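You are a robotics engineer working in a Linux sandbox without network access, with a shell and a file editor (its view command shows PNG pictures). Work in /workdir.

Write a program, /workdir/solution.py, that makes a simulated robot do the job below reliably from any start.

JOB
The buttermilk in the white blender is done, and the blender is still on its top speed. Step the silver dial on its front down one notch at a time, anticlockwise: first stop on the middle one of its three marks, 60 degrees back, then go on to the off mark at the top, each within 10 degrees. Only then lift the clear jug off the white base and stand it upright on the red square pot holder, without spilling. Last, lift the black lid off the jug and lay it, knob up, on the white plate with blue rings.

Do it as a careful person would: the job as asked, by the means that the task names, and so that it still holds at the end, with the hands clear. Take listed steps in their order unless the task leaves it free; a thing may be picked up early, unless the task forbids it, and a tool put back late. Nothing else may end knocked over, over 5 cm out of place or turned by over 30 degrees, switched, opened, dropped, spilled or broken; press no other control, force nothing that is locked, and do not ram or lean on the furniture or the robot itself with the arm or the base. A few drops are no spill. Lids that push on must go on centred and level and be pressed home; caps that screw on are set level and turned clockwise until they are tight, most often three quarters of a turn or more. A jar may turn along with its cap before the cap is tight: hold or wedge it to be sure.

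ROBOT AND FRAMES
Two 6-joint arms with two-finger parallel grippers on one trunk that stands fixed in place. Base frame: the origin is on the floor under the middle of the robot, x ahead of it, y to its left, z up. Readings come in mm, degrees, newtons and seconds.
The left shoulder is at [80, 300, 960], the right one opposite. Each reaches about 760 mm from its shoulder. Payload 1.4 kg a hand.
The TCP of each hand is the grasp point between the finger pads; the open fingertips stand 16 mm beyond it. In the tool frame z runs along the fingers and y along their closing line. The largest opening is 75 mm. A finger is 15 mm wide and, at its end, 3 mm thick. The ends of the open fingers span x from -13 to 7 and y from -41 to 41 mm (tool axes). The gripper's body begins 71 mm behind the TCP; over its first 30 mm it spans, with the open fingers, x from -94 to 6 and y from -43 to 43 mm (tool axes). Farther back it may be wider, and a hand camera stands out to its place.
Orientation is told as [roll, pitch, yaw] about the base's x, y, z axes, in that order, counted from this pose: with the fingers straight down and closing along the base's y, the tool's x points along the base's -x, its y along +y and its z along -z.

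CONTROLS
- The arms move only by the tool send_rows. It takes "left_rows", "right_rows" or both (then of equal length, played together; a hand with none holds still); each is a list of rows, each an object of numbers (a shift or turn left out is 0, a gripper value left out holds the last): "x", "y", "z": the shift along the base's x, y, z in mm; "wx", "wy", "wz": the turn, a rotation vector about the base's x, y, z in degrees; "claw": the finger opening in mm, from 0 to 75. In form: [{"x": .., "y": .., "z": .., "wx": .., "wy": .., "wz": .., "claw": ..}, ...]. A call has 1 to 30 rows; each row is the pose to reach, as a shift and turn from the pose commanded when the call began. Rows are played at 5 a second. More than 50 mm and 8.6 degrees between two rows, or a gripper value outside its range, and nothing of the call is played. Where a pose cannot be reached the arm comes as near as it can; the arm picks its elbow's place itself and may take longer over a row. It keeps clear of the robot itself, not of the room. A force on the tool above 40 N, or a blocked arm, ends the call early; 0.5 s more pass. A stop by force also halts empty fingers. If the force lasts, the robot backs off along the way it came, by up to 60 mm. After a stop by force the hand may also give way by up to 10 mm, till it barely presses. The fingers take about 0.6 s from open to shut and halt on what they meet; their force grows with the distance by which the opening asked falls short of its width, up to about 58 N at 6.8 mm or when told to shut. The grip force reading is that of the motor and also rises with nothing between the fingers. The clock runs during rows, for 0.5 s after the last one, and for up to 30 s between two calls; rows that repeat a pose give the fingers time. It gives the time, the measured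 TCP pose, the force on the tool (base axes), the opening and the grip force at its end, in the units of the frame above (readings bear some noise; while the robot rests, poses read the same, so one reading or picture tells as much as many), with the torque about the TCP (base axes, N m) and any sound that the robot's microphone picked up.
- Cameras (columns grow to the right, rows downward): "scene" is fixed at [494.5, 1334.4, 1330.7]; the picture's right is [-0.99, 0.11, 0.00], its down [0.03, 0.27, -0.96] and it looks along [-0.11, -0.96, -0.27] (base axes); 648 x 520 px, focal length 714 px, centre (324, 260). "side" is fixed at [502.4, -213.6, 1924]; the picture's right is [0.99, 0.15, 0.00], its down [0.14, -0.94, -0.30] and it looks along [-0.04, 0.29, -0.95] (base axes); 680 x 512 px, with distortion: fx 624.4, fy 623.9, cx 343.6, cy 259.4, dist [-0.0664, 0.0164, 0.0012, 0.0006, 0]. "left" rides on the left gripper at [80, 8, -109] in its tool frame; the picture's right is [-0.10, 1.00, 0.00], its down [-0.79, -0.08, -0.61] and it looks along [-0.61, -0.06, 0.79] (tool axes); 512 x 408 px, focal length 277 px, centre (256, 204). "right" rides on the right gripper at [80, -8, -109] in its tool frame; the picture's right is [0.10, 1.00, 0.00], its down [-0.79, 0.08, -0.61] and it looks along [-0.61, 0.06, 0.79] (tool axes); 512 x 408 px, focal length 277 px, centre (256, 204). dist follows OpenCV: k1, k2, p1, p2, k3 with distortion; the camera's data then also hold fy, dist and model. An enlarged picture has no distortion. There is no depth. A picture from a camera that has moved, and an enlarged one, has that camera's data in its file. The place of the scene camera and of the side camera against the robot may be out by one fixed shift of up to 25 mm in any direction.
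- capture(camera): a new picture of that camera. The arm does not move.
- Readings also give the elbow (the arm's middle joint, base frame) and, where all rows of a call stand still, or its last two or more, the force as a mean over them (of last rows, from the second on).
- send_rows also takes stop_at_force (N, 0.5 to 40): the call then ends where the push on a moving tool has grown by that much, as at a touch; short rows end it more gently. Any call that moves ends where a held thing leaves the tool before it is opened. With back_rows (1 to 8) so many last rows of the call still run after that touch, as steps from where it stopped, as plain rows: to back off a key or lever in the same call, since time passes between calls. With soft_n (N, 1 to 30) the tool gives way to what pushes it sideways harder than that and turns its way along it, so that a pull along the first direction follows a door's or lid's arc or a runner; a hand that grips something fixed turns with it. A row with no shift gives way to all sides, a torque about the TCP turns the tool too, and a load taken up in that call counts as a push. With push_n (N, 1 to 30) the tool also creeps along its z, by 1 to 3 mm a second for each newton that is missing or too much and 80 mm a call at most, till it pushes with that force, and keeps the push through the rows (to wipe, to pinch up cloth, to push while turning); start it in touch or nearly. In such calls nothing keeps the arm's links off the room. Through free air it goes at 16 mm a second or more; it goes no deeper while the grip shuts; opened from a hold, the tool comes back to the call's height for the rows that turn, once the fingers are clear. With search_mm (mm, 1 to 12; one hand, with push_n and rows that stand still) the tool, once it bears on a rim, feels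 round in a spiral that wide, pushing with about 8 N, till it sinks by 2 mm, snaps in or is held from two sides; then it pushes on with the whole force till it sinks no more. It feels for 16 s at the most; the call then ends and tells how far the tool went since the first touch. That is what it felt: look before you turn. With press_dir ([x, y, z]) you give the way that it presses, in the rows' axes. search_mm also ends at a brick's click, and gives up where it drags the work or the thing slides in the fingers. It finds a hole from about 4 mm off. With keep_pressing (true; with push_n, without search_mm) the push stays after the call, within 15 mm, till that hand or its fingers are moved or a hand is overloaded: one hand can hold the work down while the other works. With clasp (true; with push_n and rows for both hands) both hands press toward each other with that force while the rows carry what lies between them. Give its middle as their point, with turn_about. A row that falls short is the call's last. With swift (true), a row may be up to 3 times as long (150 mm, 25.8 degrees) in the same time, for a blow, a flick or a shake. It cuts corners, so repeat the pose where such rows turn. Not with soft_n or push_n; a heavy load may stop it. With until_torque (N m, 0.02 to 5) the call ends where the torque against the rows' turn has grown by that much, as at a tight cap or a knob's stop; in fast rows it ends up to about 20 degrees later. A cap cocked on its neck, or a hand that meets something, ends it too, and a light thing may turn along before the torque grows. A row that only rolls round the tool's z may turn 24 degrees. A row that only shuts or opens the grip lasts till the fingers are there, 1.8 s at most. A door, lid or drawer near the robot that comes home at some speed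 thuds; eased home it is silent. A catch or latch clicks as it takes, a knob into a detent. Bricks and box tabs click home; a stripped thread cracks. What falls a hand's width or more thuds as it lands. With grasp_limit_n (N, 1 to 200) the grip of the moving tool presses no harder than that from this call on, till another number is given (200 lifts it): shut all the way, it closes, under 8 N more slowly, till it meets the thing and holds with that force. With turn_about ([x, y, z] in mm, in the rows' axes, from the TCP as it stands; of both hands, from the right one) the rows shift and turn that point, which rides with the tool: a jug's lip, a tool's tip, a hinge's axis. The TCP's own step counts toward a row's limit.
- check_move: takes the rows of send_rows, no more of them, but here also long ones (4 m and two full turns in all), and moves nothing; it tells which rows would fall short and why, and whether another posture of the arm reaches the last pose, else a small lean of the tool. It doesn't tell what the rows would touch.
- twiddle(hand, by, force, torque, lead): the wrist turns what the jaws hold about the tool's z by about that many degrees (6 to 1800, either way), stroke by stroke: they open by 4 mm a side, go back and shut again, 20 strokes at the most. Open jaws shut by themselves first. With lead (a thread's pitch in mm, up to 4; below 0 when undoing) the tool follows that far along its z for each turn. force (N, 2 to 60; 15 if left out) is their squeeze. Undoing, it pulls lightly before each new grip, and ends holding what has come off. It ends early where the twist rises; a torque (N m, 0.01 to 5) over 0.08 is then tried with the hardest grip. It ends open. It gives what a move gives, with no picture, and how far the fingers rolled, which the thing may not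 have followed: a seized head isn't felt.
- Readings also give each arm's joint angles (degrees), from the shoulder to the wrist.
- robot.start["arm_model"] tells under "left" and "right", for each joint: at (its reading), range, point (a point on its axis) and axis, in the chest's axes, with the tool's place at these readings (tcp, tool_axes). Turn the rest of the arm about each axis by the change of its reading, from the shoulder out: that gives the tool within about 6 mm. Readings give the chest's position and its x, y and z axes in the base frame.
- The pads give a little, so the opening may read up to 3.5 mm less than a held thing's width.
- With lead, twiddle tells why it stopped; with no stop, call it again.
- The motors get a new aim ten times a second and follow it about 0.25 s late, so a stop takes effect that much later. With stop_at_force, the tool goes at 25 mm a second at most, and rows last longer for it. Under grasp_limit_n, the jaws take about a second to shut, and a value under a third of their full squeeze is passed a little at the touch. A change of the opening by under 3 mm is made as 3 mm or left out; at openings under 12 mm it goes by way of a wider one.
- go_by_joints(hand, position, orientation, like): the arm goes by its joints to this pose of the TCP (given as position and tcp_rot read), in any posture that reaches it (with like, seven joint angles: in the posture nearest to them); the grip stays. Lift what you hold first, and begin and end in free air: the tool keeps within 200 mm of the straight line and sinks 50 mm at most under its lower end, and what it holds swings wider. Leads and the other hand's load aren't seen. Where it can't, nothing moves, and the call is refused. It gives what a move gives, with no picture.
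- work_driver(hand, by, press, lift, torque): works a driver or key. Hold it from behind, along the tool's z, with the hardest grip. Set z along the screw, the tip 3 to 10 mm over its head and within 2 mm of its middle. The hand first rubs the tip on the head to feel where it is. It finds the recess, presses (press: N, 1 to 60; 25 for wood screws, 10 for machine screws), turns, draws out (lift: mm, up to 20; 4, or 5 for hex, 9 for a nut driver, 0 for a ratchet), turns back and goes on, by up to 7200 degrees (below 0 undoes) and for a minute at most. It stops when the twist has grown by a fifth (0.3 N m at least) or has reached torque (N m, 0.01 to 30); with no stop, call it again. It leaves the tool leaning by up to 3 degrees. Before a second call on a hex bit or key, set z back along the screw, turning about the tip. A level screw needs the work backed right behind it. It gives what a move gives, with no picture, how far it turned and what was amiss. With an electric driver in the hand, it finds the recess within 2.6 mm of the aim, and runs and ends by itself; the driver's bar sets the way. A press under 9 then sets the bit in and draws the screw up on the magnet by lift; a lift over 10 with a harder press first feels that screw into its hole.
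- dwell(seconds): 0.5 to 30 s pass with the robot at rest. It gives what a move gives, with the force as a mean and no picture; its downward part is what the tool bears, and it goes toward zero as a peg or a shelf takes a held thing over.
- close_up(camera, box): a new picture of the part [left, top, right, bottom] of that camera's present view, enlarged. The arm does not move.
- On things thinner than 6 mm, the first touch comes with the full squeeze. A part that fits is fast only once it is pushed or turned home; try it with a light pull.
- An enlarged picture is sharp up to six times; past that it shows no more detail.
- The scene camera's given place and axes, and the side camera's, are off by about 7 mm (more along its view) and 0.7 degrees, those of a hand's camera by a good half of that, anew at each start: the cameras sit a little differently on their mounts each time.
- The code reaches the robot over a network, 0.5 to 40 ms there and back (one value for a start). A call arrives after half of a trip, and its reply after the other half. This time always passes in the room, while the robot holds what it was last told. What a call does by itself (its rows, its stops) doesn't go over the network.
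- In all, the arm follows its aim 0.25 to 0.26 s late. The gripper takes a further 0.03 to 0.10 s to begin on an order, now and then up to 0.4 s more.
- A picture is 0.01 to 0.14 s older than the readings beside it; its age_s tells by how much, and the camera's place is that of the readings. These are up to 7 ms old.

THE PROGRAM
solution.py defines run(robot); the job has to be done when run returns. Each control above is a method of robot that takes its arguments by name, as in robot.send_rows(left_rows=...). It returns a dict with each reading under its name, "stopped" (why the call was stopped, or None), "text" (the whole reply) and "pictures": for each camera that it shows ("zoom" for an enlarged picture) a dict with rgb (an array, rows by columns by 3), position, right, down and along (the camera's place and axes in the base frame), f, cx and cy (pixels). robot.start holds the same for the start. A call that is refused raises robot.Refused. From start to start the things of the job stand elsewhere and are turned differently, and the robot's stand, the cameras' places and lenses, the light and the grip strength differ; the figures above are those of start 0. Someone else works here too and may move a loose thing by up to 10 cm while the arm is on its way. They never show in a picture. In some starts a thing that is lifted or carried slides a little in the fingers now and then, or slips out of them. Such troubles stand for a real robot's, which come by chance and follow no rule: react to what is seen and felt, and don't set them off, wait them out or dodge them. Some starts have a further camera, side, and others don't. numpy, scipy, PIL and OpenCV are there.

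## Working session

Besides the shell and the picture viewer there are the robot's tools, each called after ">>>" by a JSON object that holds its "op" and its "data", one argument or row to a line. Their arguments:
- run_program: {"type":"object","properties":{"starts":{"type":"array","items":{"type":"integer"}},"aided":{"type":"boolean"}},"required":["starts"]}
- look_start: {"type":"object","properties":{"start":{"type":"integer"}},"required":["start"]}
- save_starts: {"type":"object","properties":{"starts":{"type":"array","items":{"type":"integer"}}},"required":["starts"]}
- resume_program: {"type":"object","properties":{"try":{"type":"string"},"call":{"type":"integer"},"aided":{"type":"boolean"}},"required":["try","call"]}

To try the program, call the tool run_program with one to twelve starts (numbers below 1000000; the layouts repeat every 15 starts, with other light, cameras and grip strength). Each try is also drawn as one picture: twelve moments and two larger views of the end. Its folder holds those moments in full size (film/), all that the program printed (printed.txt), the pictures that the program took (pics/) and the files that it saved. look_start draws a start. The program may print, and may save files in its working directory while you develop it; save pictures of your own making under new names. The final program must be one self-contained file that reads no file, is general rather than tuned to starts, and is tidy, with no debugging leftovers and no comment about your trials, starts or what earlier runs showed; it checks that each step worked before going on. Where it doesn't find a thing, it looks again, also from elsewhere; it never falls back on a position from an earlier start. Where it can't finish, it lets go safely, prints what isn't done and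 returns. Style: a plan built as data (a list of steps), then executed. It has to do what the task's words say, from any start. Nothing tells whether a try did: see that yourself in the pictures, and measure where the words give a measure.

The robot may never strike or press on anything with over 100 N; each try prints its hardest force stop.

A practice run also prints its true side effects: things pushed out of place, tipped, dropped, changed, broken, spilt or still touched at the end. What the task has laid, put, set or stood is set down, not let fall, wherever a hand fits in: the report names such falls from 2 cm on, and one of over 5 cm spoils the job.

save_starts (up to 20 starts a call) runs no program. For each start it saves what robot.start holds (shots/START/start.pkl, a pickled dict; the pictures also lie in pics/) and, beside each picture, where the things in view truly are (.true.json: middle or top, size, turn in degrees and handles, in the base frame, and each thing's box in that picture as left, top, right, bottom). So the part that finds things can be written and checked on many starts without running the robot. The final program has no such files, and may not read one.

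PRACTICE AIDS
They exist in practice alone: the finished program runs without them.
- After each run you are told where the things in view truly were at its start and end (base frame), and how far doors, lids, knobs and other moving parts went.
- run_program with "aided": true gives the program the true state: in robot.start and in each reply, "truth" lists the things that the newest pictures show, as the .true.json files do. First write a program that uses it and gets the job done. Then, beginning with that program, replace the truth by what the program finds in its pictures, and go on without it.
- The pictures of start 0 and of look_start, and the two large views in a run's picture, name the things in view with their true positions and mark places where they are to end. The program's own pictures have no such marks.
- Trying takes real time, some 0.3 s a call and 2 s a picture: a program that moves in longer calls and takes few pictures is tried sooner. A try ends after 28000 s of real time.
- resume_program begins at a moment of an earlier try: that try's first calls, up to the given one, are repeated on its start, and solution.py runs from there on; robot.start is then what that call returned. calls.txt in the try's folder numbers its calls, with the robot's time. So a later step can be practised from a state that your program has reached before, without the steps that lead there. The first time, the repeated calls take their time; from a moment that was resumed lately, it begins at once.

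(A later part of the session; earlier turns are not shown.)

```bash
cd /workdir; cat > summ.py <<'E'
import pickle,json,numpy as np,glob,sys
for i in map(int,sys.argv[1:]):
    s=pickle.load(open(f'shots/{i}/start.pkl','rb'))
    th={}
    for f in glob.glob(f'shots/{i}/pics/*.true.json'):
        for t in json.load(open(f))['things']: th.setdefault(t['name'],t)
    print('==',i,list(s['pictures']),'scene',s['pictures']['scene']['position'],s['pictures']['scene']['along'],s['pictures']['scene']['f'], s['pictures'].get('side',{}).get('position'), s['chest position'],s['left_position'],s['right_position'])
    for n in ['mixer grinder speed dial','blender jug','blender lid','pot holder','dinner plate']:
        t=th.get(n)
        print('   ',n,{k:v for k,v in t.items() if k not in('name','box','moves','shut_open','tilt')} if t else None)
    print('   ',[ (n,t['centre']) for n,t in th.items() if n not in ['mixer grinder speed dial','blender jug','blender lid','pot holder','dinner plate']])
E
python3 summ.py $(seq 0 19)
```

```text
== 0 ['scene', 'right', 'left', 'side'] scene [ 494.5 1334.4 1330.7] [-0.1052 -0.9578 -0.2675] 714.3 [ 502.4 -213.6 1924. ] [0.1, -0.0, 960.0] [397.1, 299.9, 886.6] [398.9, -303.1, 885.4]
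    mixer grinder speed dial {'centre': [577.0, -60.0, 885.0], 'handles': [[578.0, -60.0, 885.0]], 'axis': [1.0, 0.0, -0.06], 'pivot': [589.0, -60.0, 884.0], 'now': 120.0}
    blender jug {'centre': [670.0, -85.0, 1053.0], 'size': [190.0, 136.0, 205.0], 'yaw': -90.0, 'foot_top_z': [950.0, 1155.0], 'handles': [[670.0, -168.0, 1077.0]]}
    blender lid {'centre': [670.0, -60.0, 1162.0], 'size': [148.0, 144.0, 39.0], 'yaw': -90.0, 'foot_top_z': [1143.0, 1182.0], 'handles': [[670.0, -60.0, 1176.0]]}
    pot holder {'centre': [480.0, 100.0, 806.0], 'size': [142.0, 161.0, 12.0], 'yaw': -90.0, 'foot_top_z': [800.0, 812.0]}
    dinner plate {'centre': [320.0, 349.0, 812.0], 'size': [260.0, 260.0, 24.0], 'yaw': -87.0, 'foot_top_z': [800.0, 824.0]}
    [('tongs', [515.0, 425.0, 815.0]), ('chilli', [450.0, -100.0, 810.0]), ('cinnamon jar', [685.0, 305.0, 923.0]), ('oil spoon', [565.0, 500.0, 807.0]), ('lid', [685.0, 305.0, 957.0]), ('dish cloth', [303.0, -3.0, 801.0]), ('paprika jar', [690.0, 305.0, 1045.0]), ('oil jar', [722.0, 437.0, 874.0])]
== 1 ['scene', 'right', 'left', 'side'] scene [ 784.9 1336.7 1319.5] [-0.2785 -0.9286 -0.2453] 714.3 [ 368.4  239.2 1989.8] [-0.0, -0.1, 960.1] [397.7, 301.5, 885.8] [399.4, -302.0, 884.6]
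    mixer grinder speed dial {'centre': [627.0, -10.0, 885.0], 'handles': [[628.0, -10.0, 885.0]], 'axis': [1.0, 0.0, -0.06], 'pivot': [639.0, -10.0, 884.0], 'now': 120.0}
    blender jug {'centre': [720.0, -35.0, 1053.0], 'size': [190.0, 136.0, 205.0], 'yaw': -90.0, 'foot_top_z': [950.0, 1155.0], 'handles': [[720.0, -118.0, 1077.0]]}
    blender lid {'centre': [720.0, -10.0, 1162.0], 'size': [148.0, 144.0, 39.0], 'yaw': -90.0, 'foot_top_z': [1143.0, 1182.0], 'handles': [[720.0, -10.0, 1176.0]]}
    pot holder {'centre': [530.0, 150.0, 806.0], 'size': [142.0, 161.0, 12.0], 'yaw': -90.0, 'foot_top_z': [800.0, 812.0]}
    dinner plate {'centre': [357.0, 383.0, 812.0], 'size': [260.0, 260.0, 24.0], 'yaw': 6.0, 'foot_top_z': [800.0, 824.0]}
    [('tongs', [565.0, 475.0, 815.0]), ('dish cloth', [353.0, 47.0, 801.0]), ('chilli', [500.0, -50.0, 810.0]), ('top right drawers drawer', [491.0, 100.0, 688.0]), ('cinnamon jar', [735.0, 355.0, 923.0]), ('lid', [735.0, 355.0, 957.0]), ('oil spoon', [615.0, 550.0, 807.0]), ('paprika jar', [740.0, 355.0, 1045.0]), ('kitchen scale tare button', [744.0, 140.0, 819.0])]
== 2 ['scene', 'right', 'left', 'side'] scene [ 691.2  916.9 1378.7] [-0.2784 -0.8633 -0.421 ] 583.8 [ 361.9  -52.9 1954.7] [0.1, 0.2, 959.9] [396.7, 299.6, 885.9] [397.2, -299.8, 884.8]
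    mixer grinder speed dial {'centre': [627.0, -60.0, 885.0], 'handles': [[628.0, -60.0, 885.0]], 'axis': [1.0, 0.0, -0.06], 'pivot': [639.0, -60.0, 884.0], 'now': 120.0}
    blender jug {'centre': [720.0, -85.0, 1053.0], 'size': [190.0, 136.0, 205.0], 'yaw': -90.0, 'foot_top_z': [950.0, 1155.0], 'handles': [[720.0, -168.0, 1077.0]]}
    blender lid {'centre': [720.0, -60.0, 1162.0], 'size': [148.0, 144.0, 39.0], 'yaw': -90.0, 'foot_top_z': [1143.0, 1182.0], 'handles': [[720.0, -60.0, 1176.0]]}
    pot holder {'centre': [620.0, 142.0, 806.0], 'size': [142.0, 161.0, 12.0], 'yaw': 92.0, 'foot_top_z': [800.0, 812.0]}
    dinner plate {'centre': [384.0, 348.0, 812.0], 'size': [260.0, 260.0, 24.0], 'yaw': 89.0, 'foot_top_z': [800.0, 824.0]}
    [('tongs', [565.0, 425.0, 815.0]), ('chilli', [500.0, -100.0, 810.0]), ('dish cloth', [353.0, -3.0, 801.0]), ('oil spoon', [615.0, 500.0, 807.0]), ('top right drawers drawer', [491.0, 50.0, 688.0]), ('cinnamon jar', [735.0, 305.0, 923.0]), ('lid', [735.0, 305.0, 957.0]), ('paprika jar', [740.0, 305.0, 1045.0])]
== 3 ['scene', 'right', 'left', 'side'] scene [ 714.9 -756.  1283.2] [-0.2479  0.9349 -0.2539] 714.3 [ 509.7 -119.9 1940.5] [-0.1, 0.2, 960.0] [393.6, 299.6, 893.2] [396.5, -302.9, 884.4]
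    mixer grinder speed dial {'centre': [577.0, -110.0, 885.0], 'handles': [[578.0, -110.0, 885.0]], 'axis': [1.0, 0.0, -0.06], 'pivot': [589.0, -110.0, 884.0], 'now': 120.0}
    blender jug {'centre': [670.0, -135.0, 1053.0], 'size': [190.0, 136.0, 205.0], 'yaw': -90.0, 'foot_top_z': [950.0, 1155.0], 'handles': [[670.0, -218.0, 1077.0]]}
    blender lid {'centre': [670.0, -110.0, 1162.0], 'size': [148.0, 144.0, 39.0], 'yaw': -90.0, 'foot_top_z': [1143.0, 1182.0], 'handles': [[670.0, -110.0, 1176.0]]}
    pot holder {'centre': [509.0, 65.0, 806.0], 'size': [142.0, 161.0, 12.0], 'yaw': 96.0, 'foot_top_z': [800.0, 812.0]}
    dinner plate {'centre': [302.0, 303.0, 812.0], 'size': [260.0, 260.0, 24.0], 'yaw': 177.0, 'foot_top_z': [800.0, 824.0]}
    [('tongs', [515.0, 375.0, 815.0]), ('chilli', [450.0, -150.0, 810.0]), ('oil spoon', [565.0, 450.0, 807.0]), ('dish cloth', [303.0, -53.0, 801.0]), ('mixer grinder', [670.0, -110.0, 875.0]), ('wooden spatula', [687.0, 456.0, 869.0]), ('oil jar', [722.0, 387.0, 874.0]), ('lid', [722.0, 387.0, 940.0]), ('steel oil bowl', [688.0, 484.0, 831.0])]
== 4 ['scene', 'right', 'left', 'side'] scene [-431.  1281.3 1624.7] [ 0.5069 -0.7705 -0.3865] 714.3 [ 349.5  -55.  1921.7] [0.0, -0.1, 960.0] [396.9, 303.2, 885.4] [397.9, -299.9, 884.7]
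    mixer grinder speed dial {'centre': [627.0, -110.0, 885.0], 'handles': [[628.0, -110.0, 885.0]], 'axis': [1.0, 0.0, -0.06], 'pivot': [639.0, -110.0, 884.0], 'now': 120.0}
    blender jug {'centre': [720.0, -135.0, 1053.0], 'size': [190.0, 136.0, 205.0], 'yaw': -90.0, 'foot_top_z': [950.0, 1155.0], 'handles': [[720.0, -218.0, 1077.0]]}
    blender lid {'centre': [720.0, -110.0, 1162.0], 'size': [148.0, 144.0, 39.0], 'yaw': -90.0, 'foot_top_z': [1143.0, 1182.0], 'handles': [[720.0, -110.0, 1176.0]]}
    pot holder {'centre': [530.0, 21.0, 806.0], 'size': [142.0, 161.0, 12.0], 'yaw': 170.0, 'foot_top_z': [800.0, 812.0]}
    dinner plate {'centre': [390.0, 260.0, 812.0], 'size': [260.0, 260.0, 24.0], 'yaw': -90.0, 'foot_top_z': [800.0, 824.0]}
    [('chilli', [500.0, -150.0, 810.0]), ('tongs', [565.0, 375.0, 815.0]), ('dish cloth', [353.0, -53.0, 801.0]), ('oil spoon', [615.0, 450.0, 807.0]), ('cinnamon jar', [735.0, 255.0, 923.0]), ('chutney bowl', [500.0, 650.0, 820.0]), ('top right drawers drawer', [491.0, 0.0, 688.0]), ('mixer grinder', [720.0, -110.0, 875.0]), ('wooden spatula', [737.0, 456.0, 869.0])]
== 5 ['scene', 'right', 'left', 'side'] scene [ 746.7  984.3 1375.5] [-0.3324 -0.8523 -0.4038] 602.2 [ 395.8  370.7 1979.5] [0.0, -0.2, 960.0] [397.2, 300.5, 885.5] [396.0, -302.3, 884.5]
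    mixer grinder speed dial {'centre': [627.0, -60.0, 885.0], 'handles': [[628.0, -60.0, 885.0]], 'axis': [1.0, 0.0, -0.06], 'pivot': [639.0, -60.0, 884.0], 'now': 120.0}
    blender jug {'centre': [720.0, -85.0, 1053.0], 'size': [190.0, 136.0, 205.0], 'yaw': -90.0, 'foot_top_z': [950.0, 1155.0], 'handles': [[720.0, -168.0, 1077.0]]}
    blender lid {'centre': [720.0, -60.0, 1162.0], 'size': [148.0, 144.0, 39.0], 'yaw': -90.0, 'foot_top_z': [1143.0, 1182.0], 'handles': [[720.0, -60.0, 1176.0]]}
    pot holder {'centre': [530.0, 100.0, 806.0], 'size': [142.0, 161.0, 12.0], 'yaw': -90.0, 'foot_top_z': [800.0, 812.0]}
    dinner plate {'centre': [370.0, 422.0, 812.0], 'size': [260.0, 260.0, 24.0], 'yaw': 5.0, 'foot_top_z': [800.0, 824.0]}
    [('tongs', [565.0, 425.0, 815.0]), ('chilli', [500.0, -100.0, 810.0]), ('dish cloth', [353.0, -3.0, 801.0]), ('oil spoon', [615.0, 500.0, 807.0]), ('top right drawers drawer', [491.0, 50.0, 688.0]), ('cinnamon jar', [735.0, 305.0, 923.0]), ('lid', [735.0, 305.0, 957.0]), ('paprika jar', [740.0, 305.0, 1045.0])]
== 6 ['scene', 'right', 'left', 'side'] scene [ -79.3  809.1 1390.1] [ 0.4361 -0.7568 -0.4869] 464.9 [ 335.7  259.5 1962.6] [0.1, -0.0, 960.0] [397.4, 302.4, 887.4] [399.8, -299.8, 886.0]
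    mixer grinder speed dial {'centre': [577.0, -60.0, 885.0], 'handles': [[578.0, -60.0, 885.0]], 'axis': [1.0, 0.0, -0.06], 'pivot': [589.0, -60.0, 884.0], 'now': 120.0}
    blender jug {'centre': [670.0, -85.0, 1053.0], 'size': [190.0, 136.0, 205.0], 'yaw': -90.0, 'foot_top_z': [950.0, 1155.0], 'handles': [[670.0, -168.0, 1077.0]]}
    blender lid {'centre': [670.0, -60.0, 1162.0], 'size': [148.0, 144.0, 39.0], 'yaw': -90.0, 'foot_top_z': [1143.0, 1182.0], 'handles': [[670.0, -60.0, 1176.0]]}
    pot holder {'centre': [512.0, 119.0, 806.0], 'size': [142.0, 161.0, 12.0], 'yaw': 0.0, 'foot_top_z': [800.0, 812.0]}
    dinner plate {'centre': [331.0, 369.0, 812.0], 'size': [260.0, 260.0, 24.0], 'yaw': 0.0, 'foot_top_z': [800.0, 824.0]}
    [('tongs', [515.0, 425.0, 815.0]), ('chilli', [450.0, -100.0, 810.0]), ('oil spoon', [565.0, 500.0, 807.0]), ('dish cloth', [303.0, -3.0, 801.0]), ('top right drawers drawer', [441.0, 50.0, 688.0]), ('oil jar', [722.0, 437.0, 874.0]), ('wooden spatula', [687.0, 506.0, 869.0]), ('lid', [722.0, 437.0, 940.0]), ('mixer grinder', [670.0, -60.0, 875.0])]
== 7 ['scene', 'right', 'left', 'side'] scene [ 701.5 1010.7 1230.9] [-0.3636 -0.899  -0.2442] 588.2 [ 678.8  278.7 1955.4] [-0.1, -0.0, 959.9] [399.4, 299.7, 886.5] [398.4, -299.7, 885.5]
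    mixer grinder speed dial {'centre': [577.0, -60.0, 885.0], 'handles': [[578.0, -60.0, 885.0]], 'axis': [1.0, 0.0, -0.06], 'pivot': [589.0, -60.0, 884.0], 'now': 120.0}
    blender jug {'centre': [670.0, -85.0, 1053.0], 'size': [190.0, 136.0, 205.0], 'yaw': -90.0, 'foot_top_z': [950.0, 1155.0], 'handles': [[670.0, -168.0, 1077.0]]}
    blender lid {'centre': [670.0, -60.0, 1162.0], 'size': [148.0, 144.0, 39.0], 'yaw': -90.0, 'foot_top_z': [1143.0, 1182.0], 'handles': [[670.0, -60.0, 1176.0]]}
    pot holder {'centre': [547.0, 127.0, 806.0], 'size': [142.0, 161.0, 12.0], 'yaw': 177.0, 'foot_top_z': [800.0, 812.0]}
    dinner plate {'centre': [310.0, 386.0, 812.0], 'size': [260.0, 260.0, 24.0], 'yaw': 102.0, 'foot_top_z': [800.0, 824.0]}
    [('tongs', [515.0, 425.0, 815.0]), ('chilli', [450.0, -100.0, 810.0]), ('cinnamon jar', [685.0, 305.0, 923.0]), ('oil spoon', [565.0, 500.0, 807.0]), ('lid', [685.0, 305.0, 957.0]), ('dish cloth', [303.0, -3.0, 801.0]), ('paprika jar', [690.0, 305.0, 1045.0]), ('oil jar', [722.0, 437.0, 874.0])]
== 8 ['scene', 'right', 'left', 'side'] scene [ 652.5 1002.6 1239.4] [-0.3074 -0.9142 -0.264 ] 609.6 [ 263.3 -130.7 1955.3] [-0.0, 0.0, 960.1] [398.2, 303.0, 885.9] [393.5, -300.0, 884.5]
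    mixer grinder speed dial {'centre': [577.0, -10.0, 885.0], 'handles': [[578.0, -10.0, 885.0]], 'axis': [1.0, 0.0, -0.06], 'pivot': [589.0, -10.0, 884.0], 'now': 120.0}
    blender jug {'centre': [670.0, -35.0, 1053.0], 'size': [190.0, 136.0, 205.0], 'yaw': -90.0, 'foot_top_z': [950.0, 1155.0], 'handles': [[670.0, -118.0, 1077.0]]}
    blender lid {'centre': [670.0, -10.0, 1162.0], 'size': [148.0, 144.0, 39.0], 'yaw': -90.0, 'foot_top_z': [1143.0, 1182.0], 'handles': [[670.0, -10.0, 1176.0]]}
    pot holder {'centre': [480.0, 150.0, 806.0], 'size': [142.0, 161.0, 12.0], 'yaw': -90.0, 'foot_top_z': [800.0, 812.0]}
    dinner plate {'centre': [300.0, 396.0, 812.0], 'size': [260.0, 260.0, 24.0], 'yaw': 1.0, 'foot_top_z': [800.0, 824.0]}
    [('tongs', [515.0, 475.0, 815.0]), ('chilli', [450.0, -50.0, 810.0]), ('dish cloth', [303.0, 47.0, 801.0]), ('top right drawers drawer', [441.0, 100.0, 688.0]), ('cinnamon jar', [685.0, 355.0, 923.0]), ('lid', [685.0, 355.0, 957.0]), ('oil spoon', [565.0, 550.0, 807.0]), ('paprika jar', [690.0, 355.0, 1045.0]), ('kitchen scale tare button', [694.0, 140.0, 819.0])]
== 9 ['scene', 'right', 'left', 'side'] scene [ 708.4 1015.3 1257.3] [-0.3654 -0.8898 -0.2733] 589.7 [  28.2  456.4 2266.3] [-0.2, 0.0, 960.0] [396.2, 302.4, 886.7] [396.8, -300.5, 885.3]
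    mixer grinder speed dial {'centre': [577.0, -60.0, 885.0], 'handles': [[578.0, -60.0, 885.0]], 'axis': [1.0, 0.0, -0.06], 'pivot': [589.0, -60.0, 884.0], 'now': 120.0}
    blender jug {'centre': [670.0, -85.0, 1053.0], 'size': [190.0, 136.0, 205.0], 'yaw': -90.0, 'foot_top_z': [950.0, 1155.0], 'handles': [[670.0, -168.0, 1077.0]]}
    blender lid {'centre': [670.0, -60.0, 1162.0], 'size': [148.0, 144.0, 39.0], 'yaw': -90.0, 'foot_top_z': [1143.0, 1182.0], 'handles': [[670.0, -60.0, 1176.0]]}
    pot holder {'centre': [508.0, 133.0, 806.0], 'size': [142.0, 161.0, 12.0], 'yaw': 85.0, 'foot_top_z': [800.0, 812.0]}
    dinner plate {'centre': [313.0, 403.0, 812.0], 'size': [260.0, 260.0, 24.0], 'yaw': 11.0, 'foot_top_z': [800.0, 824.0]}
    [('tongs', [515.0, 425.0, 815.0]), ('chilli', [450.0, -100.0, 810.0]), ('oil spoon', [565.0, 500.0, 807.0]), ('cinnamon jar', [685.0, 305.0, 923.0]), ('lid', [685.0, 305.0, 957.0]), ('dish cloth', [303.0, -3.0, 801.0]), ('top right drawers drawer', [441.0, 50.0, 688.0]), ('paprika jar', [690.0, 305.0, 1045.0]), ('oil jar', [722.0, 437.0, 874.0])]
== 10 ['scene', 'right', 'left', 'side'] scene [ 711.7 -760.6 1212.3] [-0.182   0.9719 -0.149 ] 714.3 [ 505.8 -131.4 1961. ] [0.0, -0.0, 960.1] [398.0, 299.2, 886.4] [398.9, -298.2, 885.4]
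    mixer grinder speed dial {'centre': [577.0, -60.0, 885.0], 'handles': [[578.0, -60.0, 885.0]], 'axis': [1.0, 0.0, -0.06], 'pivot': [589.0, -60.0, 884.0], 'now': 120.0}
    blender jug {'centre': [670.0, -85.0, 1053.0], 'size': [190.0, 136.0, 205.0], 'yaw': -90.0, 'foot_top_z': [950.0, 1155.0], 'handles': [[670.0, -168.0, 1077.0]]}
    blender lid {'centre': [670.0, -60.0, 1162.0], 'size': [148.0, 144.0, 39.0], 'yaw': -90.0, 'foot_top_z': [1143.0, 1182.0], 'handles': [[670.0, -60.0, 1176.0]]}
    pot holder {'centre': [521.0, 151.0, 806.0], 'size': [142.0, 161.0, 12.0], 'yaw': 91.0, 'foot_top_z': [800.0, 812.0]}
    dinner plate {'centre': [319.0, 403.0, 812.0], 'size': [260.0, 260.0, 24.0], 'yaw': -177.0, 'foot_top_z': [800.0, 824.0]}
    [('tongs', [515.0, 425.0, 815.0]), ('chilli', [450.0, -100.0, 810.0]), ('oil spoon', [565.0, 500.0, 807.0]), ('dish cloth', [303.0, -3.0, 801.0]), ('lid', [722.0, 437.0, 940.0]), ('wooden spatula', [687.0, 506.0, 869.0]), ('mixer grinder', [670.0, -60.0, 875.0]), ('kitchen scale tare button', [694.0, 90.0, 819.0]), ('steel oil bowl', [688.0, 534.0, 831.0])]
== 11 ['scene', 'right', 'left', 'side'] scene [-141.6 -975.3 1461.2] [ 0.4548  0.8171 -0.3543] 714.3 [ 495.1 -276.1 1888.4] [0.1, 0.2, 960.2] [397.1, 299.3, 886.4] [398.4, -299.6, 885.3]
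    mixer grinder speed dial {'centre': [577.0, -60.0, 885.0], 'handles': [[578.0, -60.0, 885.0]], 'axis': [1.0, 0.0, -0.06], 'pivot': [589.0, -60.0, 884.0], 'now': 120.0}
    blender jug {'centre': [670.0, -85.0, 1053.0], 'size': [190.0, 136.0, 205.0], 'yaw': -90.0, 'foot_top_z': [950.0, 1155.0], 'handles': [[670.0, -168.0, 1077.0]]}
    blender lid {'centre': [670.0, -60.0, 1162.0], 'size': [148.0, 144.0, 39.0], 'yaw': -90.0, 'foot_top_z': [1143.0, 1182.0], 'handles': [[670.0, -60.0, 1176.0]]}
    pot holder {'centre': [480.0, 100.0, 806.0], 'size': [142.0, 161.0, 12.0], 'yaw': -90.0, 'foot_top_z': [800.0, 812.0]}
    dinner plate {'centre': [334.0, 324.0, 812.0], 'size': [260.0, 260.0, 24.0], 'yaw': 87.0, 'foot_top_z': [800.0, 824.0]}
    [('tongs', [515.0, 425.0, 815.0]), ('chilli', [450.0, -100.0, 810.0]), ('oil spoon', [565.0, 500.0, 807.0]), ('top right drawers drawer', [441.0, 50.0, 688.0]), ('dish cloth', [303.0, -3.0, 801.0]), ('oil jar', [722.0, 437.0, 874.0]), ('wooden spatula', [687.0, 506.0, 869.0]), ('mixer grinder', [670.0, -60.0, 875.0]), ('steel oil bowl', [688.0, 534.0, 831.0])]
== 12 ['scene', 'right', 'left', 'side'] scene [-330.7 1041.2 1478.7] [ 0.5201 -0.7524 -0.4043] 690.8 [  91.4  -33.6 1919.4] [-0.1, -0.1, 960.2] [395.1, 300.1, 886.1] [397.9, -302.0, 885.1]
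    mixer grinder speed dial {'centre': [577.0, -60.0, 885.0], 'handles': [[578.0, -60.0, 885.0]], 'axis': [1.0, 0.0, -0.06], 'pivot': [589.0, -60.0, 884.0], 'now': 120.0}
    blender jug {'centre': [670.0, -85.0, 1053.0], 'size': [190.0, 136.0, 205.0], 'yaw': -90.0, 'foot_top_z': [950.0, 1155.0], 'handles': [[670.0, -168.0, 1077.0]]}
    blender lid {'centre': [670.0, -60.0, 1162.0], 'size': [148.0, 144.0, 39.0], 'yaw': -90.0, 'foot_top_z': [1143.0, 1182.0], 'handles': [[670.0, -60.0, 1176.0]]}
    pot holder {'centre': [479.0, 63.0, 806.0], 'size': [142.0, 161.0, 12.0], 'yaw': 100.0, 'foot_top_z': [800.0, 812.0]}
    dinner plate {'centre': [309.0, 328.0, 812.0], 'size': [260.0, 260.0, 24.0], 'yaw': -83.0, 'foot_top_z': [800.0, 824.0]}
    [('tongs', [515.0, 425.0, 815.0]), ('chilli', [450.0, -100.0, 810.0]), ('oil spoon', [565.0, 500.0, 807.0]), ('top right drawers drawer', [441.0, 50.0, 688.0]), ('dish cloth', [303.0, -3.0, 801.0]), ('oil jar', [722.0, 437.0, 874.0]), ('wooden spatula', [687.0, 506.0, 869.0]), ('lid', [722.0, 437.0, 940.0]), ('mixer grinder', [670.0, -60.0, 875.0])]
== 13 ['scene', 'right', 'left', 'side'] scene [ 538.8 1330.9 1337.7] [-0.1372 -0.953  -0.2703] 714.3 [ 199.4 -125.6 2296.4] [0.1, -0.0, 960.1] [397.2, 299.7, 886.4] [399.0, -299.9, 885.0]
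    mixer grinder speed dial {'centre': [577.0, -60.0, 885.0], 'handles': [[578.0, -60.0, 885.0]], 'axis': [1.0, 0.0, -0.06], 'pivot': [589.0, -60.0, 884.0], 'now': 120.0}
    blender jug {'centre': [670.0, -85.0, 1053.0], 'size': [190.0, 136.0, 205.0], 'yaw': -90.0, 'foot_top_z': [950.0, 1155.0], 'handles': [[670.0, -168.0, 1077.0]]}
    blender lid {'centre': [670.0, -60.0, 1162.0], 'size': [148.0, 144.0, 39.0], 'yaw': -90.0, 'foot_top_z': [1143.0, 1182.0], 'handles': [[670.0, -60.0, 1176.0]]}
    pot holder {'centre': [480.0, 100.0, 806.0], 'size': [142.0, 161.0, 12.0], 'yaw': -90.0, 'foot_top_z': [800.0, 812.0]}
    dinner plate {'centre': [318.0, 343.0, 812.0], 'size': [260.0, 260.0, 24.0], 'yaw': 96.0, 'foot_top_z': [800.0, 824.0]}
    [('tongs', [515.0, 425.0, 815.0]), ('chilli', [450.0, -100.0, 810.0]), ('cinnamon jar', [685.0, 305.0, 923.0]), ('oil spoon', [565.0, 500.0, 807.0]), ('lid', [685.0, 305.0, 957.0]), ('top right drawers drawer', [441.0, 50.0, 688.0]), ('dish cloth', [303.0, -3.0, 801.0]), ('paprika jar', [690.0, 305.0, 1045.0])]
== 14 ['scene', 'right', 'left', 'side'] scene [  766.2 -1073.   1417.5] [-0.22    0.93   -0.2946] 714.3 [ 217.1  398.7 1932.2] [-0.0, -0.1, 960.0] [394.8, 302.8, 890.2] [396.5, -299.8, 885.4]
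    mixer grinder speed dial {'centre': [577.0, -10.0, 885.0], 'handles': [[578.0, -10.0, 885.0]], 'axis': [1.0, 0.0, -0.06], 'pivot': [589.0, -10.0, 884.0], 'now': 120.0}
    blender jug {'centre': [670.0, -35.0, 1053.0], 'size': [190.0, 136.0, 205.0], 'yaw': -90.0, 'foot_top_z': [950.0, 1155.0], 'handles': [[670.0, -118.0, 1077.0]]}
    blender lid {'centre': [670.0, -10.0, 1162.0], 'size': [148.0, 144.0, 39.0], 'yaw': -90.0, 'foot_top_z': [1143.0, 1182.0], 'handles': [[670.0, -10.0, 1176.0]]}
    pot holder {'centre': [472.0, 119.0, 806.0], 'size': [142.0, 161.0, 12.0], 'yaw': -90.0, 'foot_top_z': [800.0, 812.0]}
    dinner plate {'centre': [319.0, 387.0, 812.0], 'size': [260.0, 260.0, 24.0], 'yaw': 94.0, 'foot_top_z': [800.0, 824.0]}
    [('tongs', [515.0, 475.0, 815.0]), ('chilli', [450.0, -50.0, 810.0]), ('dish cloth', [303.0, 47.0, 801.0]), ('top right drawers drawer', [441.0, 100.0, 688.0]), ('oil spoon', [565.0, 550.0, 807.0]), ('kitchen scale tare button', [694.0, 140.0, 819.0]), ('oil jar', [722.0, 487.0, 874.0]), ('lid', [722.0, 487.0, 940.0]), ('wooden spatula', [687.0, 556.0, 869.0])]
== 15 ['scene', 'right', 'left', 'side'] scene [ 780.7 -727.4 1257.3] [-0.32    0.9239 -0.2097] 714.3 [ 348.1  329.8 1946.8] [0.0, 0.2, 960.1] [397.6, 302.4, 887.1] [398.6, -299.9, 885.6]
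    mixer grinder speed dial {'centre': [577.0, -60.0, 885.0], 'handles': [[578.0, -60.0, 885.0]], 'axis': [1.0, 0.0, -0.06], 'pivot': [589.0, -60.0, 884.0], 'now': 120.0}
    blender jug {'centre': [670.0, -85.0, 1053.0], 'size': [190.0, 136.0, 205.0], 'yaw': -90.0, 'foot_top_z': [950.0, 1155.0], 'handles': [[670.0, -168.0, 1077.0]]}
    blender lid {'centre': [670.0, -60.0, 1162.0], 'size': [148.0, 144.0, 39.0], 'yaw': -90.0, 'foot_top_z': [1143.0, 1182.0], 'handles': [[670.0, -60.0, 1176.0]]}
    pot holder {'centre': [480.0, 100.0, 806.0], 'size': [142.0, 161.0, 12.0], 'yaw': -90.0, 'foot_top_z': [800.0, 812.0]}
    dinner plate {'centre': [320.0, 349.0, 812.0], 'size': [260.0, 260.0, 24.0], 'yaw': -87.0, 'foot_top_z': [800.0, 824.0]}
    [('tongs', [515.0, 425.0, 815.0]), ('chilli', [450.0, -100.0, 810.0]), ('oil spoon', [565.0, 500.0, 807.0]), ('dish cloth', [303.0, -3.0, 801.0]), ('top right drawers drawer', [441.0, 50.0, 688.0]), ('oil jar', [722.0, 437.0, 874.0]), ('wooden spatula', [687.0, 506.0, 869.0]), ('lid', [722.0, 437.0, 940.0]), ('mixer grinder', [670.0, -60.0, 875.0])]
== 16 ['scene', 'right', 'left', 'side'] scene [ 455.8 1384.6 1305.2] [-0.0409 -0.9674 -0.25  ] 714.3 [ 186.3  332.5 1936.4] [-0.0, 0.2, 960.2] [397.3, 302.5, 884.7] [399.2, -300.0, 885.2]
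    mixer grinder speed dial {'centre': [627.0, -10.0, 885.0], 'handles': [[628.0, -10.0, 885.0]], 'axis': [1.0, 0.0, -0.06], 'pivot': [639.0, -10.0, 884.0], 'now': 120.0}
    blender jug {'centre': [720.0, -35.0, 1053.0], 'size': [190.0, 136.0, 205.0], 'yaw': -90.0, 'foot_top_z': [950.0, 1155.0], 'handles': [[720.0, -118.0, 1077.0]]}
    blender lid {'centre': [720.0, -10.0, 1162.0], 'size': [148.0, 144.0, 39.0], 'yaw': -90.0, 'foot_top_z': [1143.0, 1182.0], 'handles': [[720.0, -10.0, 1176.0]]}
    pot holder {'centre': [530.0, 150.0, 806.0], 'size': [142.0, 161.0, 12.0], 'yaw': -90.0, 'foot_top_z': [800.0, 812.0]}
    dinner plate {'centre': [357.0, 383.0, 812.0], 'size': [260.0, 260.0, 24.0], 'yaw': 6.0, 'foot_top_z': [800.0, 824.0]}
    [('tongs', [565.0, 475.0, 815.0]), ('dish cloth', [353.0, 47.0, 801.0]), ('chilli', [500.0, -50.0, 810.0]), ('top right drawers drawer', [491.0, 100.0, 688.0]), ('cinnamon jar', [735.0, 355.0, 923.0]), ('lid', [735.0, 355.0, 957.0]), ('oil spoon', [615.0, 550.0, 807.0]), ('paprika jar', [740.0, 355.0, 1045.0]), ('kitchen scale tare button', [744.0, 140.0, 819.0])]
== 17 ['scene', 'right', 'left', 'side'] scene [ 703.5  907.4 1392.8] [-0.2886 -0.8532 -0.4345] 586.0 [ 256.4  -62.8 1936.7] [-0.2, -0.2, 959.8] [396.5, 300.1, 885.6] [397.3, -303.0, 884.4]
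    mixer grinder speed dial {'centre': [627.0, -60.0, 885.0], 'handles': [[628.0, -60.0, 885.0]], 'axis': [1.0, 0.0, -0.06], 'pivot': [639.0, -60.0, 884.0], 'now': 120.0}
    blender jug {'centre': [720.0, -85.0, 1053.0], 'size': [190.0, 136.0, 205.0], 'yaw': -90.0, 'foot_top_z': [950.0, 1155.0], 'handles': [[720.0, -168.0, 1077.0]]}
    blender lid {'centre': [720.0, -60.0, 1162.0], 'size': [148.0, 144.0, 39.0], 'yaw': -90.0, 'foot_top_z': [1143.0, 1182.0], 'handles': [[720.0, -60.0, 1176.0]]}
    pot holder {'centre': [620.0, 142.0, 806.0], 'size': [142.0, 161.0, 12.0], 'yaw': 92.0, 'foot_top_z': [800.0, 812.0]}
    dinner plate {'centre': [384.0, 348.0, 812.0], 'size': [260.0, 260.0, 24.0], 'yaw': 89.0, 'foot_top_z': [800.0, 824.0]}
    [('tongs', [565.0, 425.0, 815.0]), ('chilli', [500.0, -100.0, 810.0]), ('dish cloth', [353.0, -3.0, 801.0]), ('oil spoon', [615.0, 500.0, 807.0]), ('top right drawers drawer', [491.0, 50.0, 688.0]), ('cinnamon jar', [735.0, 305.0, 923.0]), ('lid', [735.0, 305.0, 957.0]), ('paprika jar', [740.0, 305.0, 1045.0])]
== 18 ['scene', 'right', 'left', 'side'] scene [ 650.4 1207.  1536.7] [-0.2218 -0.8794 -0.4212] 714.3 [ 364.3  -91.5 1952.3] [-0.0, -0.2, 960.1] [393.1, 301.7, 890.7] [396.5, -302.6, 884.2]
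    mixer grinder speed dial {'centre': [577.0, -110.0, 885.0], 'handles': [[578.0, -110.0, 885.0]], 'axis': [1.0, 0.0, -0.06], 'pivot': [589.0, -110.0, 884.0], 'now': 120.0}
    blender jug {'centre': [670.0, -135.0, 1053.0], 'size': [190.0, 136.0, 205.0], 'yaw': -90.0, 'foot_top_z': [950.0, 1155.0], 'handles': [[670.0, -218.0, 1077.0]]}
    blender lid {'centre': [670.0, -110.0, 1162.0], 'size': [148.0, 144.0, 39.0], 'yaw': -90.0, 'foot_top_z': [1143.0, 1182.0], 'handles': [[670.0, -110.0, 1176.0]]}
    pot holder {'centre': [509.0, 65.0, 806.0], 'size': [142.0, 161.0, 12.0], 'yaw': 96.0, 'foot_top_z': [800.0, 812.0]}
    dinner plate {'centre': [302.0, 303.0, 812.0], 'size': [260.0, 260.0, 24.0], 'yaw': 177.0, 'foot_top_z': [800.0, 824.0]}
    [('tongs', [515.0, 375.0, 815.0]), ('chilli', [450.0, -150.0, 810.0]), ('oil spoon', [565.0, 450.0, 807.0]), ('dish cloth', [303.0, -53.0, 801.0]), ('cinnamon jar', [685.0, 255.0, 923.0]), ('lid', [685.0, 255.0, 957.0]), ('wooden spatula', [687.0, 456.0, 869.0]), ('mixer grinder', [670.0, -110.0, 875.0]), ('paprika jar', [690.0, 255.0, 1045.0])]
== 19 ['scene', 'right', 'left', 'side'] scene [  737.2 -1074.9  1479. ] [-0.1673  0.9117 -0.3754] 714.3 [ 191.   120.3 1886.6] [0.1, 0.0, 960.0] [396.9, 298.6, 884.6] [398.4, -297.4, 884.2]
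    mixer grinder speed dial {'centre': [627.0, -110.0, 885.0], 'handles': [[628.0, -110.0, 885.0]], 'axis': [1.0, 0.0, -0.06], 'pivot': [639.0, -110.0, 884.0], 'now': 120.0}
    blender jug {'centre': [720.0, -135.0, 1053.0], 'size': [190.0, 136.0, 205.0], 'yaw': -90.0, 'foot_top_z': [950.0, 1155.0], 'handles': [[720.0, -218.0, 1077.0]]}
    blender lid {'centre': [720.0, -110.0, 1162.0], 'size': [148.0, 144.0, 39.0], 'yaw': -90.0, 'foot_top_z': [1143.0, 1182.0], 'handles': [[720.0, -110.0, 1176.0]]}
    pot holder {'centre': [530.0, 21.0, 806.0], 'size': [142.0, 161.0, 12.0], 'yaw': 170.0, 'foot_top_z': [800.0, 812.0]}
    dinner plate {'centre': [390.0, 260.0, 812.0], 'size': [260.0, 260.0, 24.0], 'yaw': -90.0, 'foot_top_z': [800.0, 824.0]}
    [('chilli', [500.0, -150.0, 810.0]), ('tongs', [565.0, 375.0, 815.0]), ('dish cloth', [353.0, -53.0, 801.0]), ('oil spoon', [615.0, 450.0, 807.0]), ('top right drawers drawer', [491.0, 0.0, 688.0]), ('mixer grinder', [720.0, -110.0, 875.0]), ('chutney bowl', [500.0, 650.0, 820.0]), ('wooden spatula', [737.0, 456.0, 869.0]), ('oil jar', [772.0, 387.0, 874.0])]
```

```bash
cd /workdir; cat > mont.py <<'E'
import sys,cv2,numpy as np,os
def mont(files,cols,out,scale=1.0,label=True):
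    ims=[]
    for f in files:
        im=cv2.imread(f) if isinstance(f,str) else f
        if im is None: im=np.zeros((10,10,3),np.uint8)
        im=cv2.resize(im,None,fx=scale,fy=scale,interpolation=cv2.INTER_AREA if scale<1 else cv2.INTER_CUBIC)
        if label and isinstance(f,str): cv2.putText(im,f[-32:],(3,14),0,0.45,(0,255,255),1)
        ims.append(im)
    h=max(i.shape[0] for i in ims);w=max(i.shape[1] for i in ims)
    rows=(len(ims)+cols-1)//cols
    M=np.zeros((rows*h,cols*w,3),np.uint8)
    for k,i in enumerate(ims): M[k//cols*h:k//cols*h+i.shape[0],k%cols*w:k%cols*w+i.shape[1]]=i
    cv2.imwrite(out,M)
if __name__=='__main__':
    mont(sys.argv[4:],int(sys.argv[2]),sys.argv[1],float(sys.argv[3]))
E
mkdir -p v; python3 mont.py v/a.png 3 1 $(for i in 1 2 3 4 5 6; do echo shots/$i/pics/000_scene.png; done);python3 mont.py v/b.png 3 1 $(for i in 7 8 9 10 11 12 13 14 15; do echo shots/$i/pics/000_scene.png; done)
```

```text
(no output)
```

View /workdir/v/a.png

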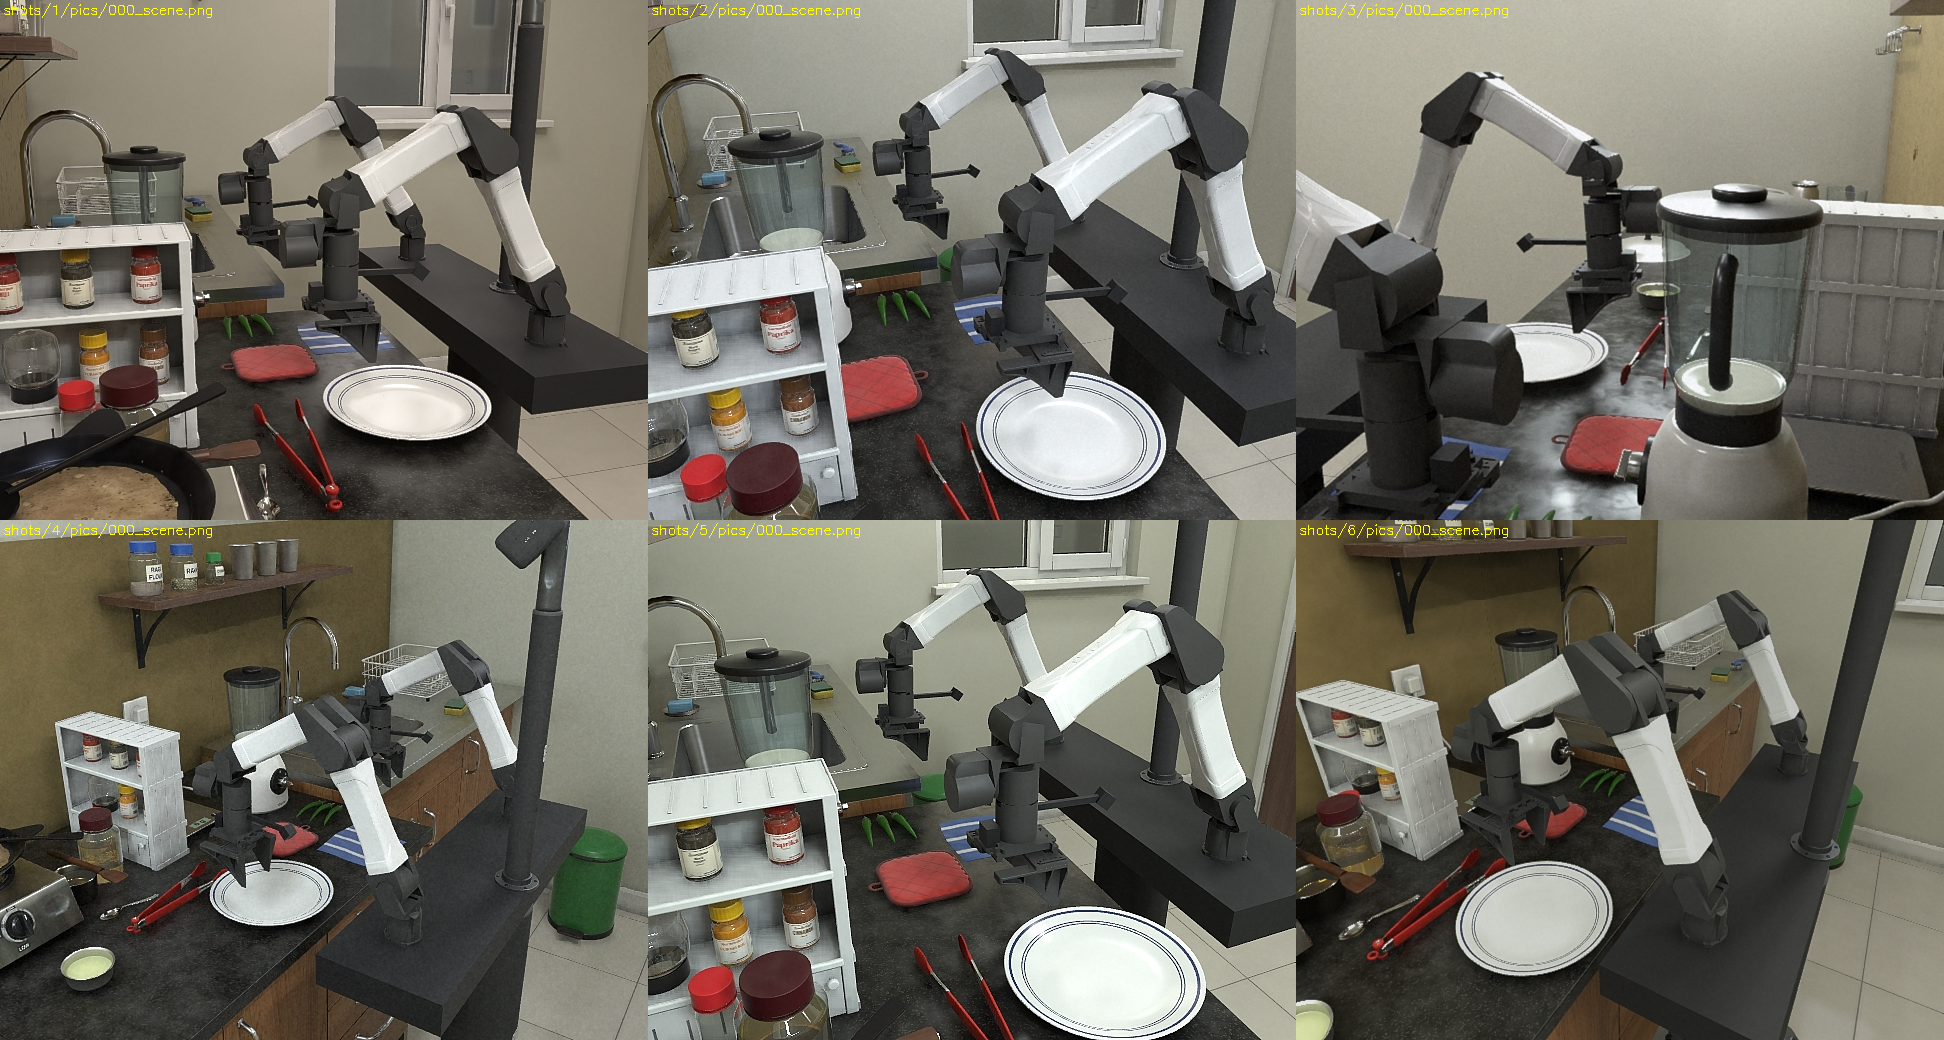

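View /workdir/v/b.png

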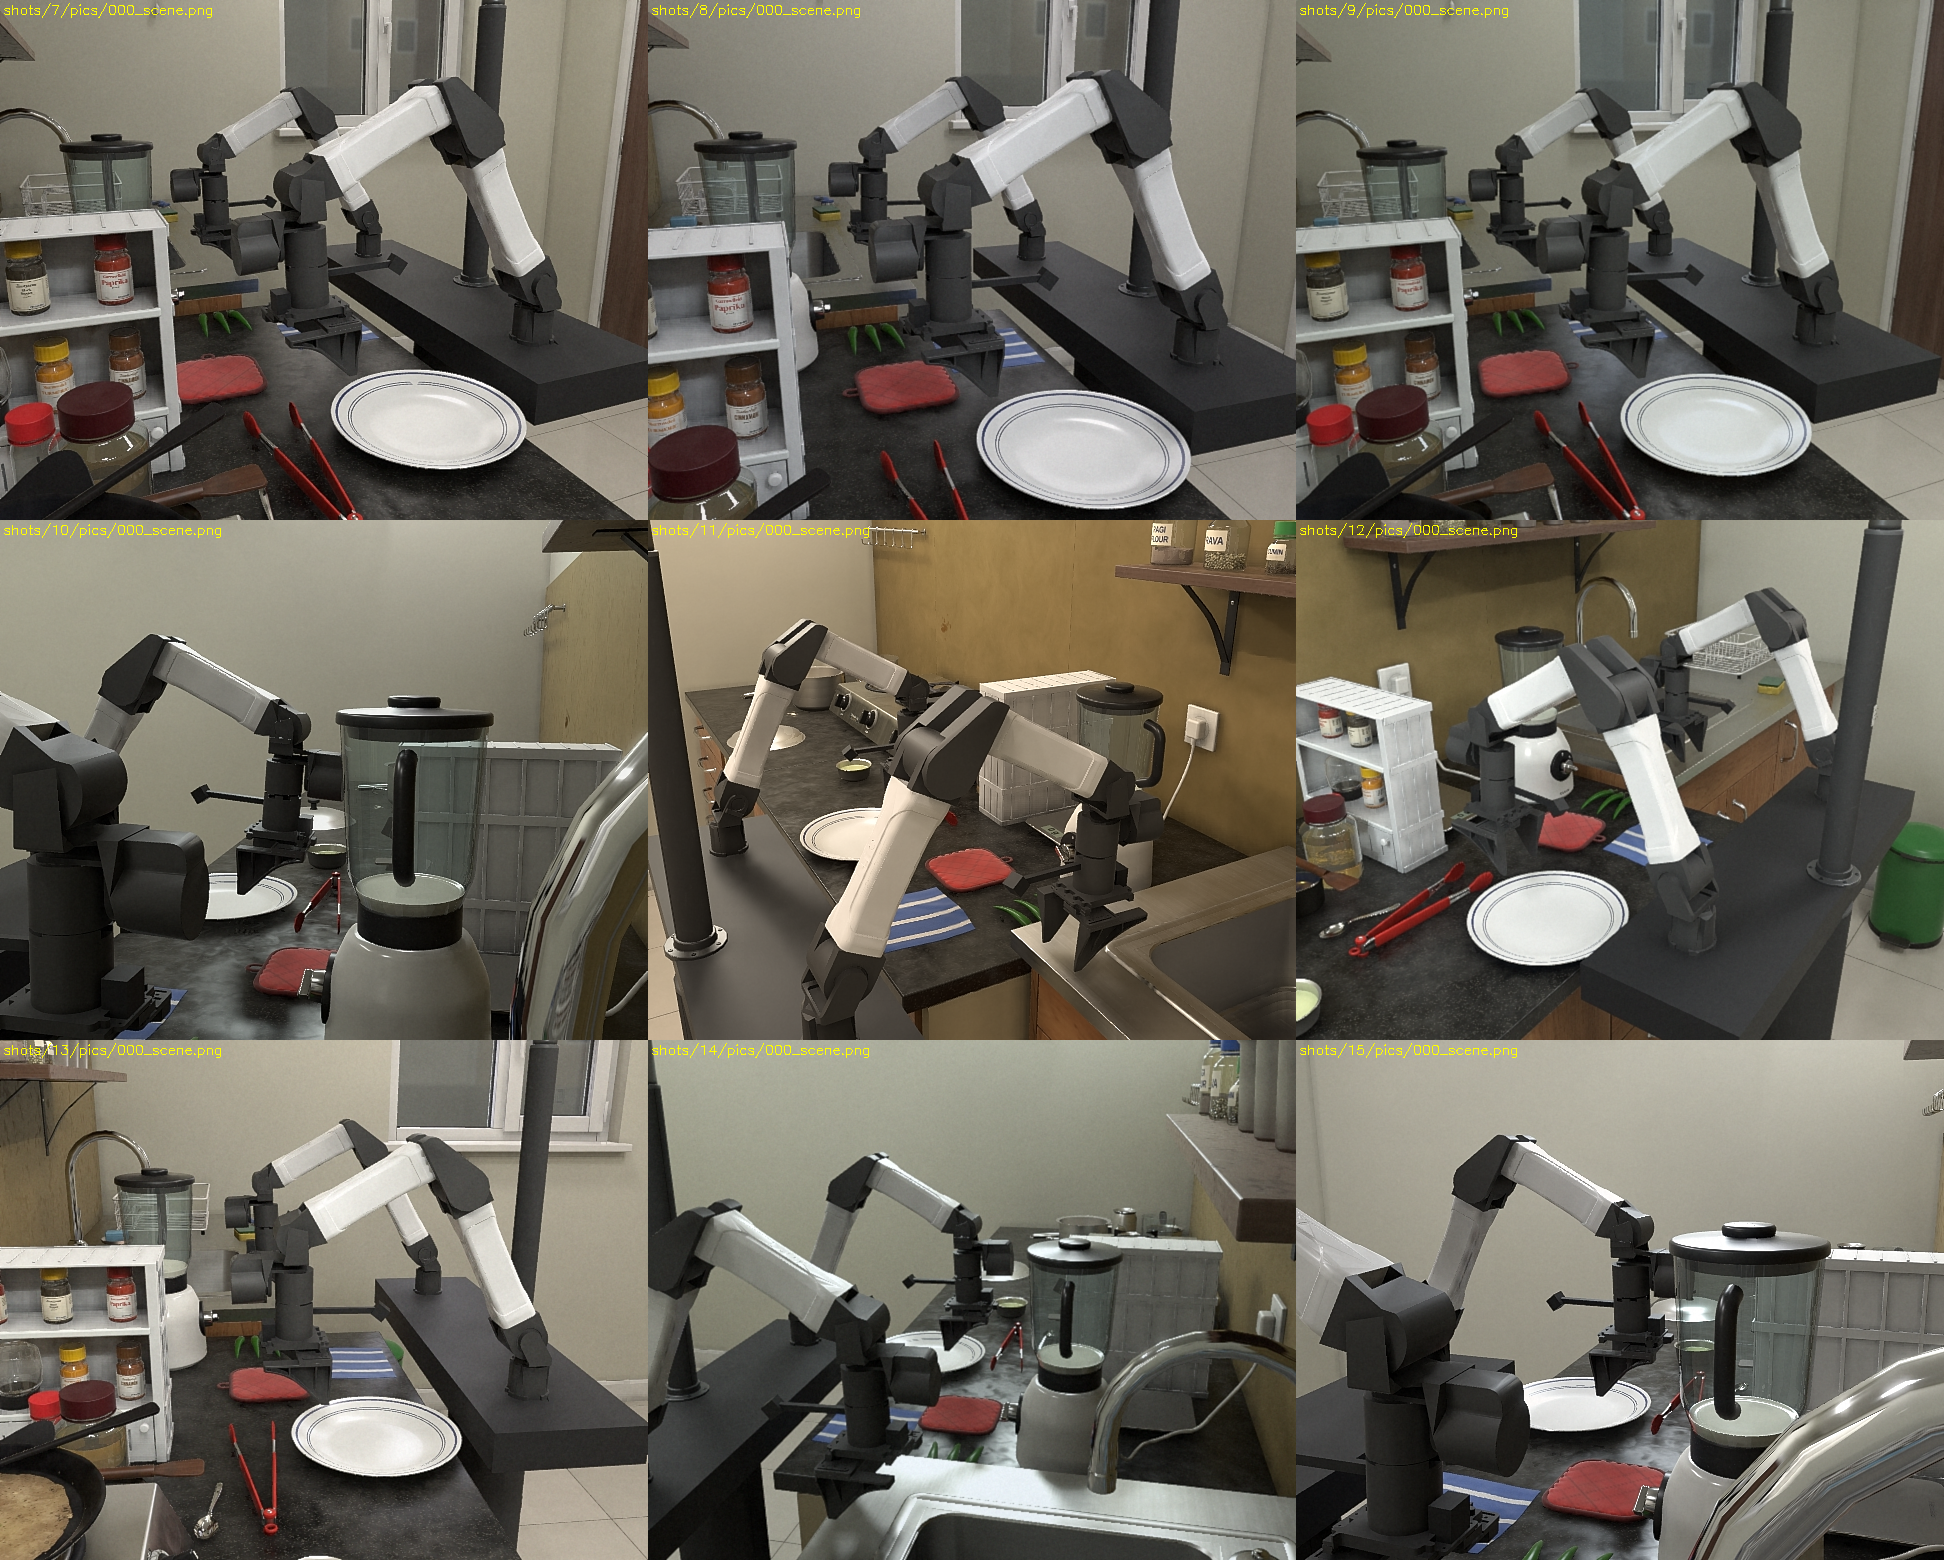

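```bash
cd /workdir; python3 mont.py v/a.png 4 0.72 $(for i in $(seq 0 15); do echo shots/$i/pics/000_side.png; done); python3 - <<'E'
import cv2
a=cv2.imread('/workdir/shots/10/pics/000_scene.png')[150:520,270:560]
b=cv2.imread('/workdir/shots/3/pics/000_scene.png')[150:520,290:580]
c=cv2.imread('/workdir/shots/11/pics/000_scene.png')[130:430,330:600]
from mont import mont
mont([a,b,c],3,'/workdir/v/b.png',2.2)
E
```

```text
(no output)
```

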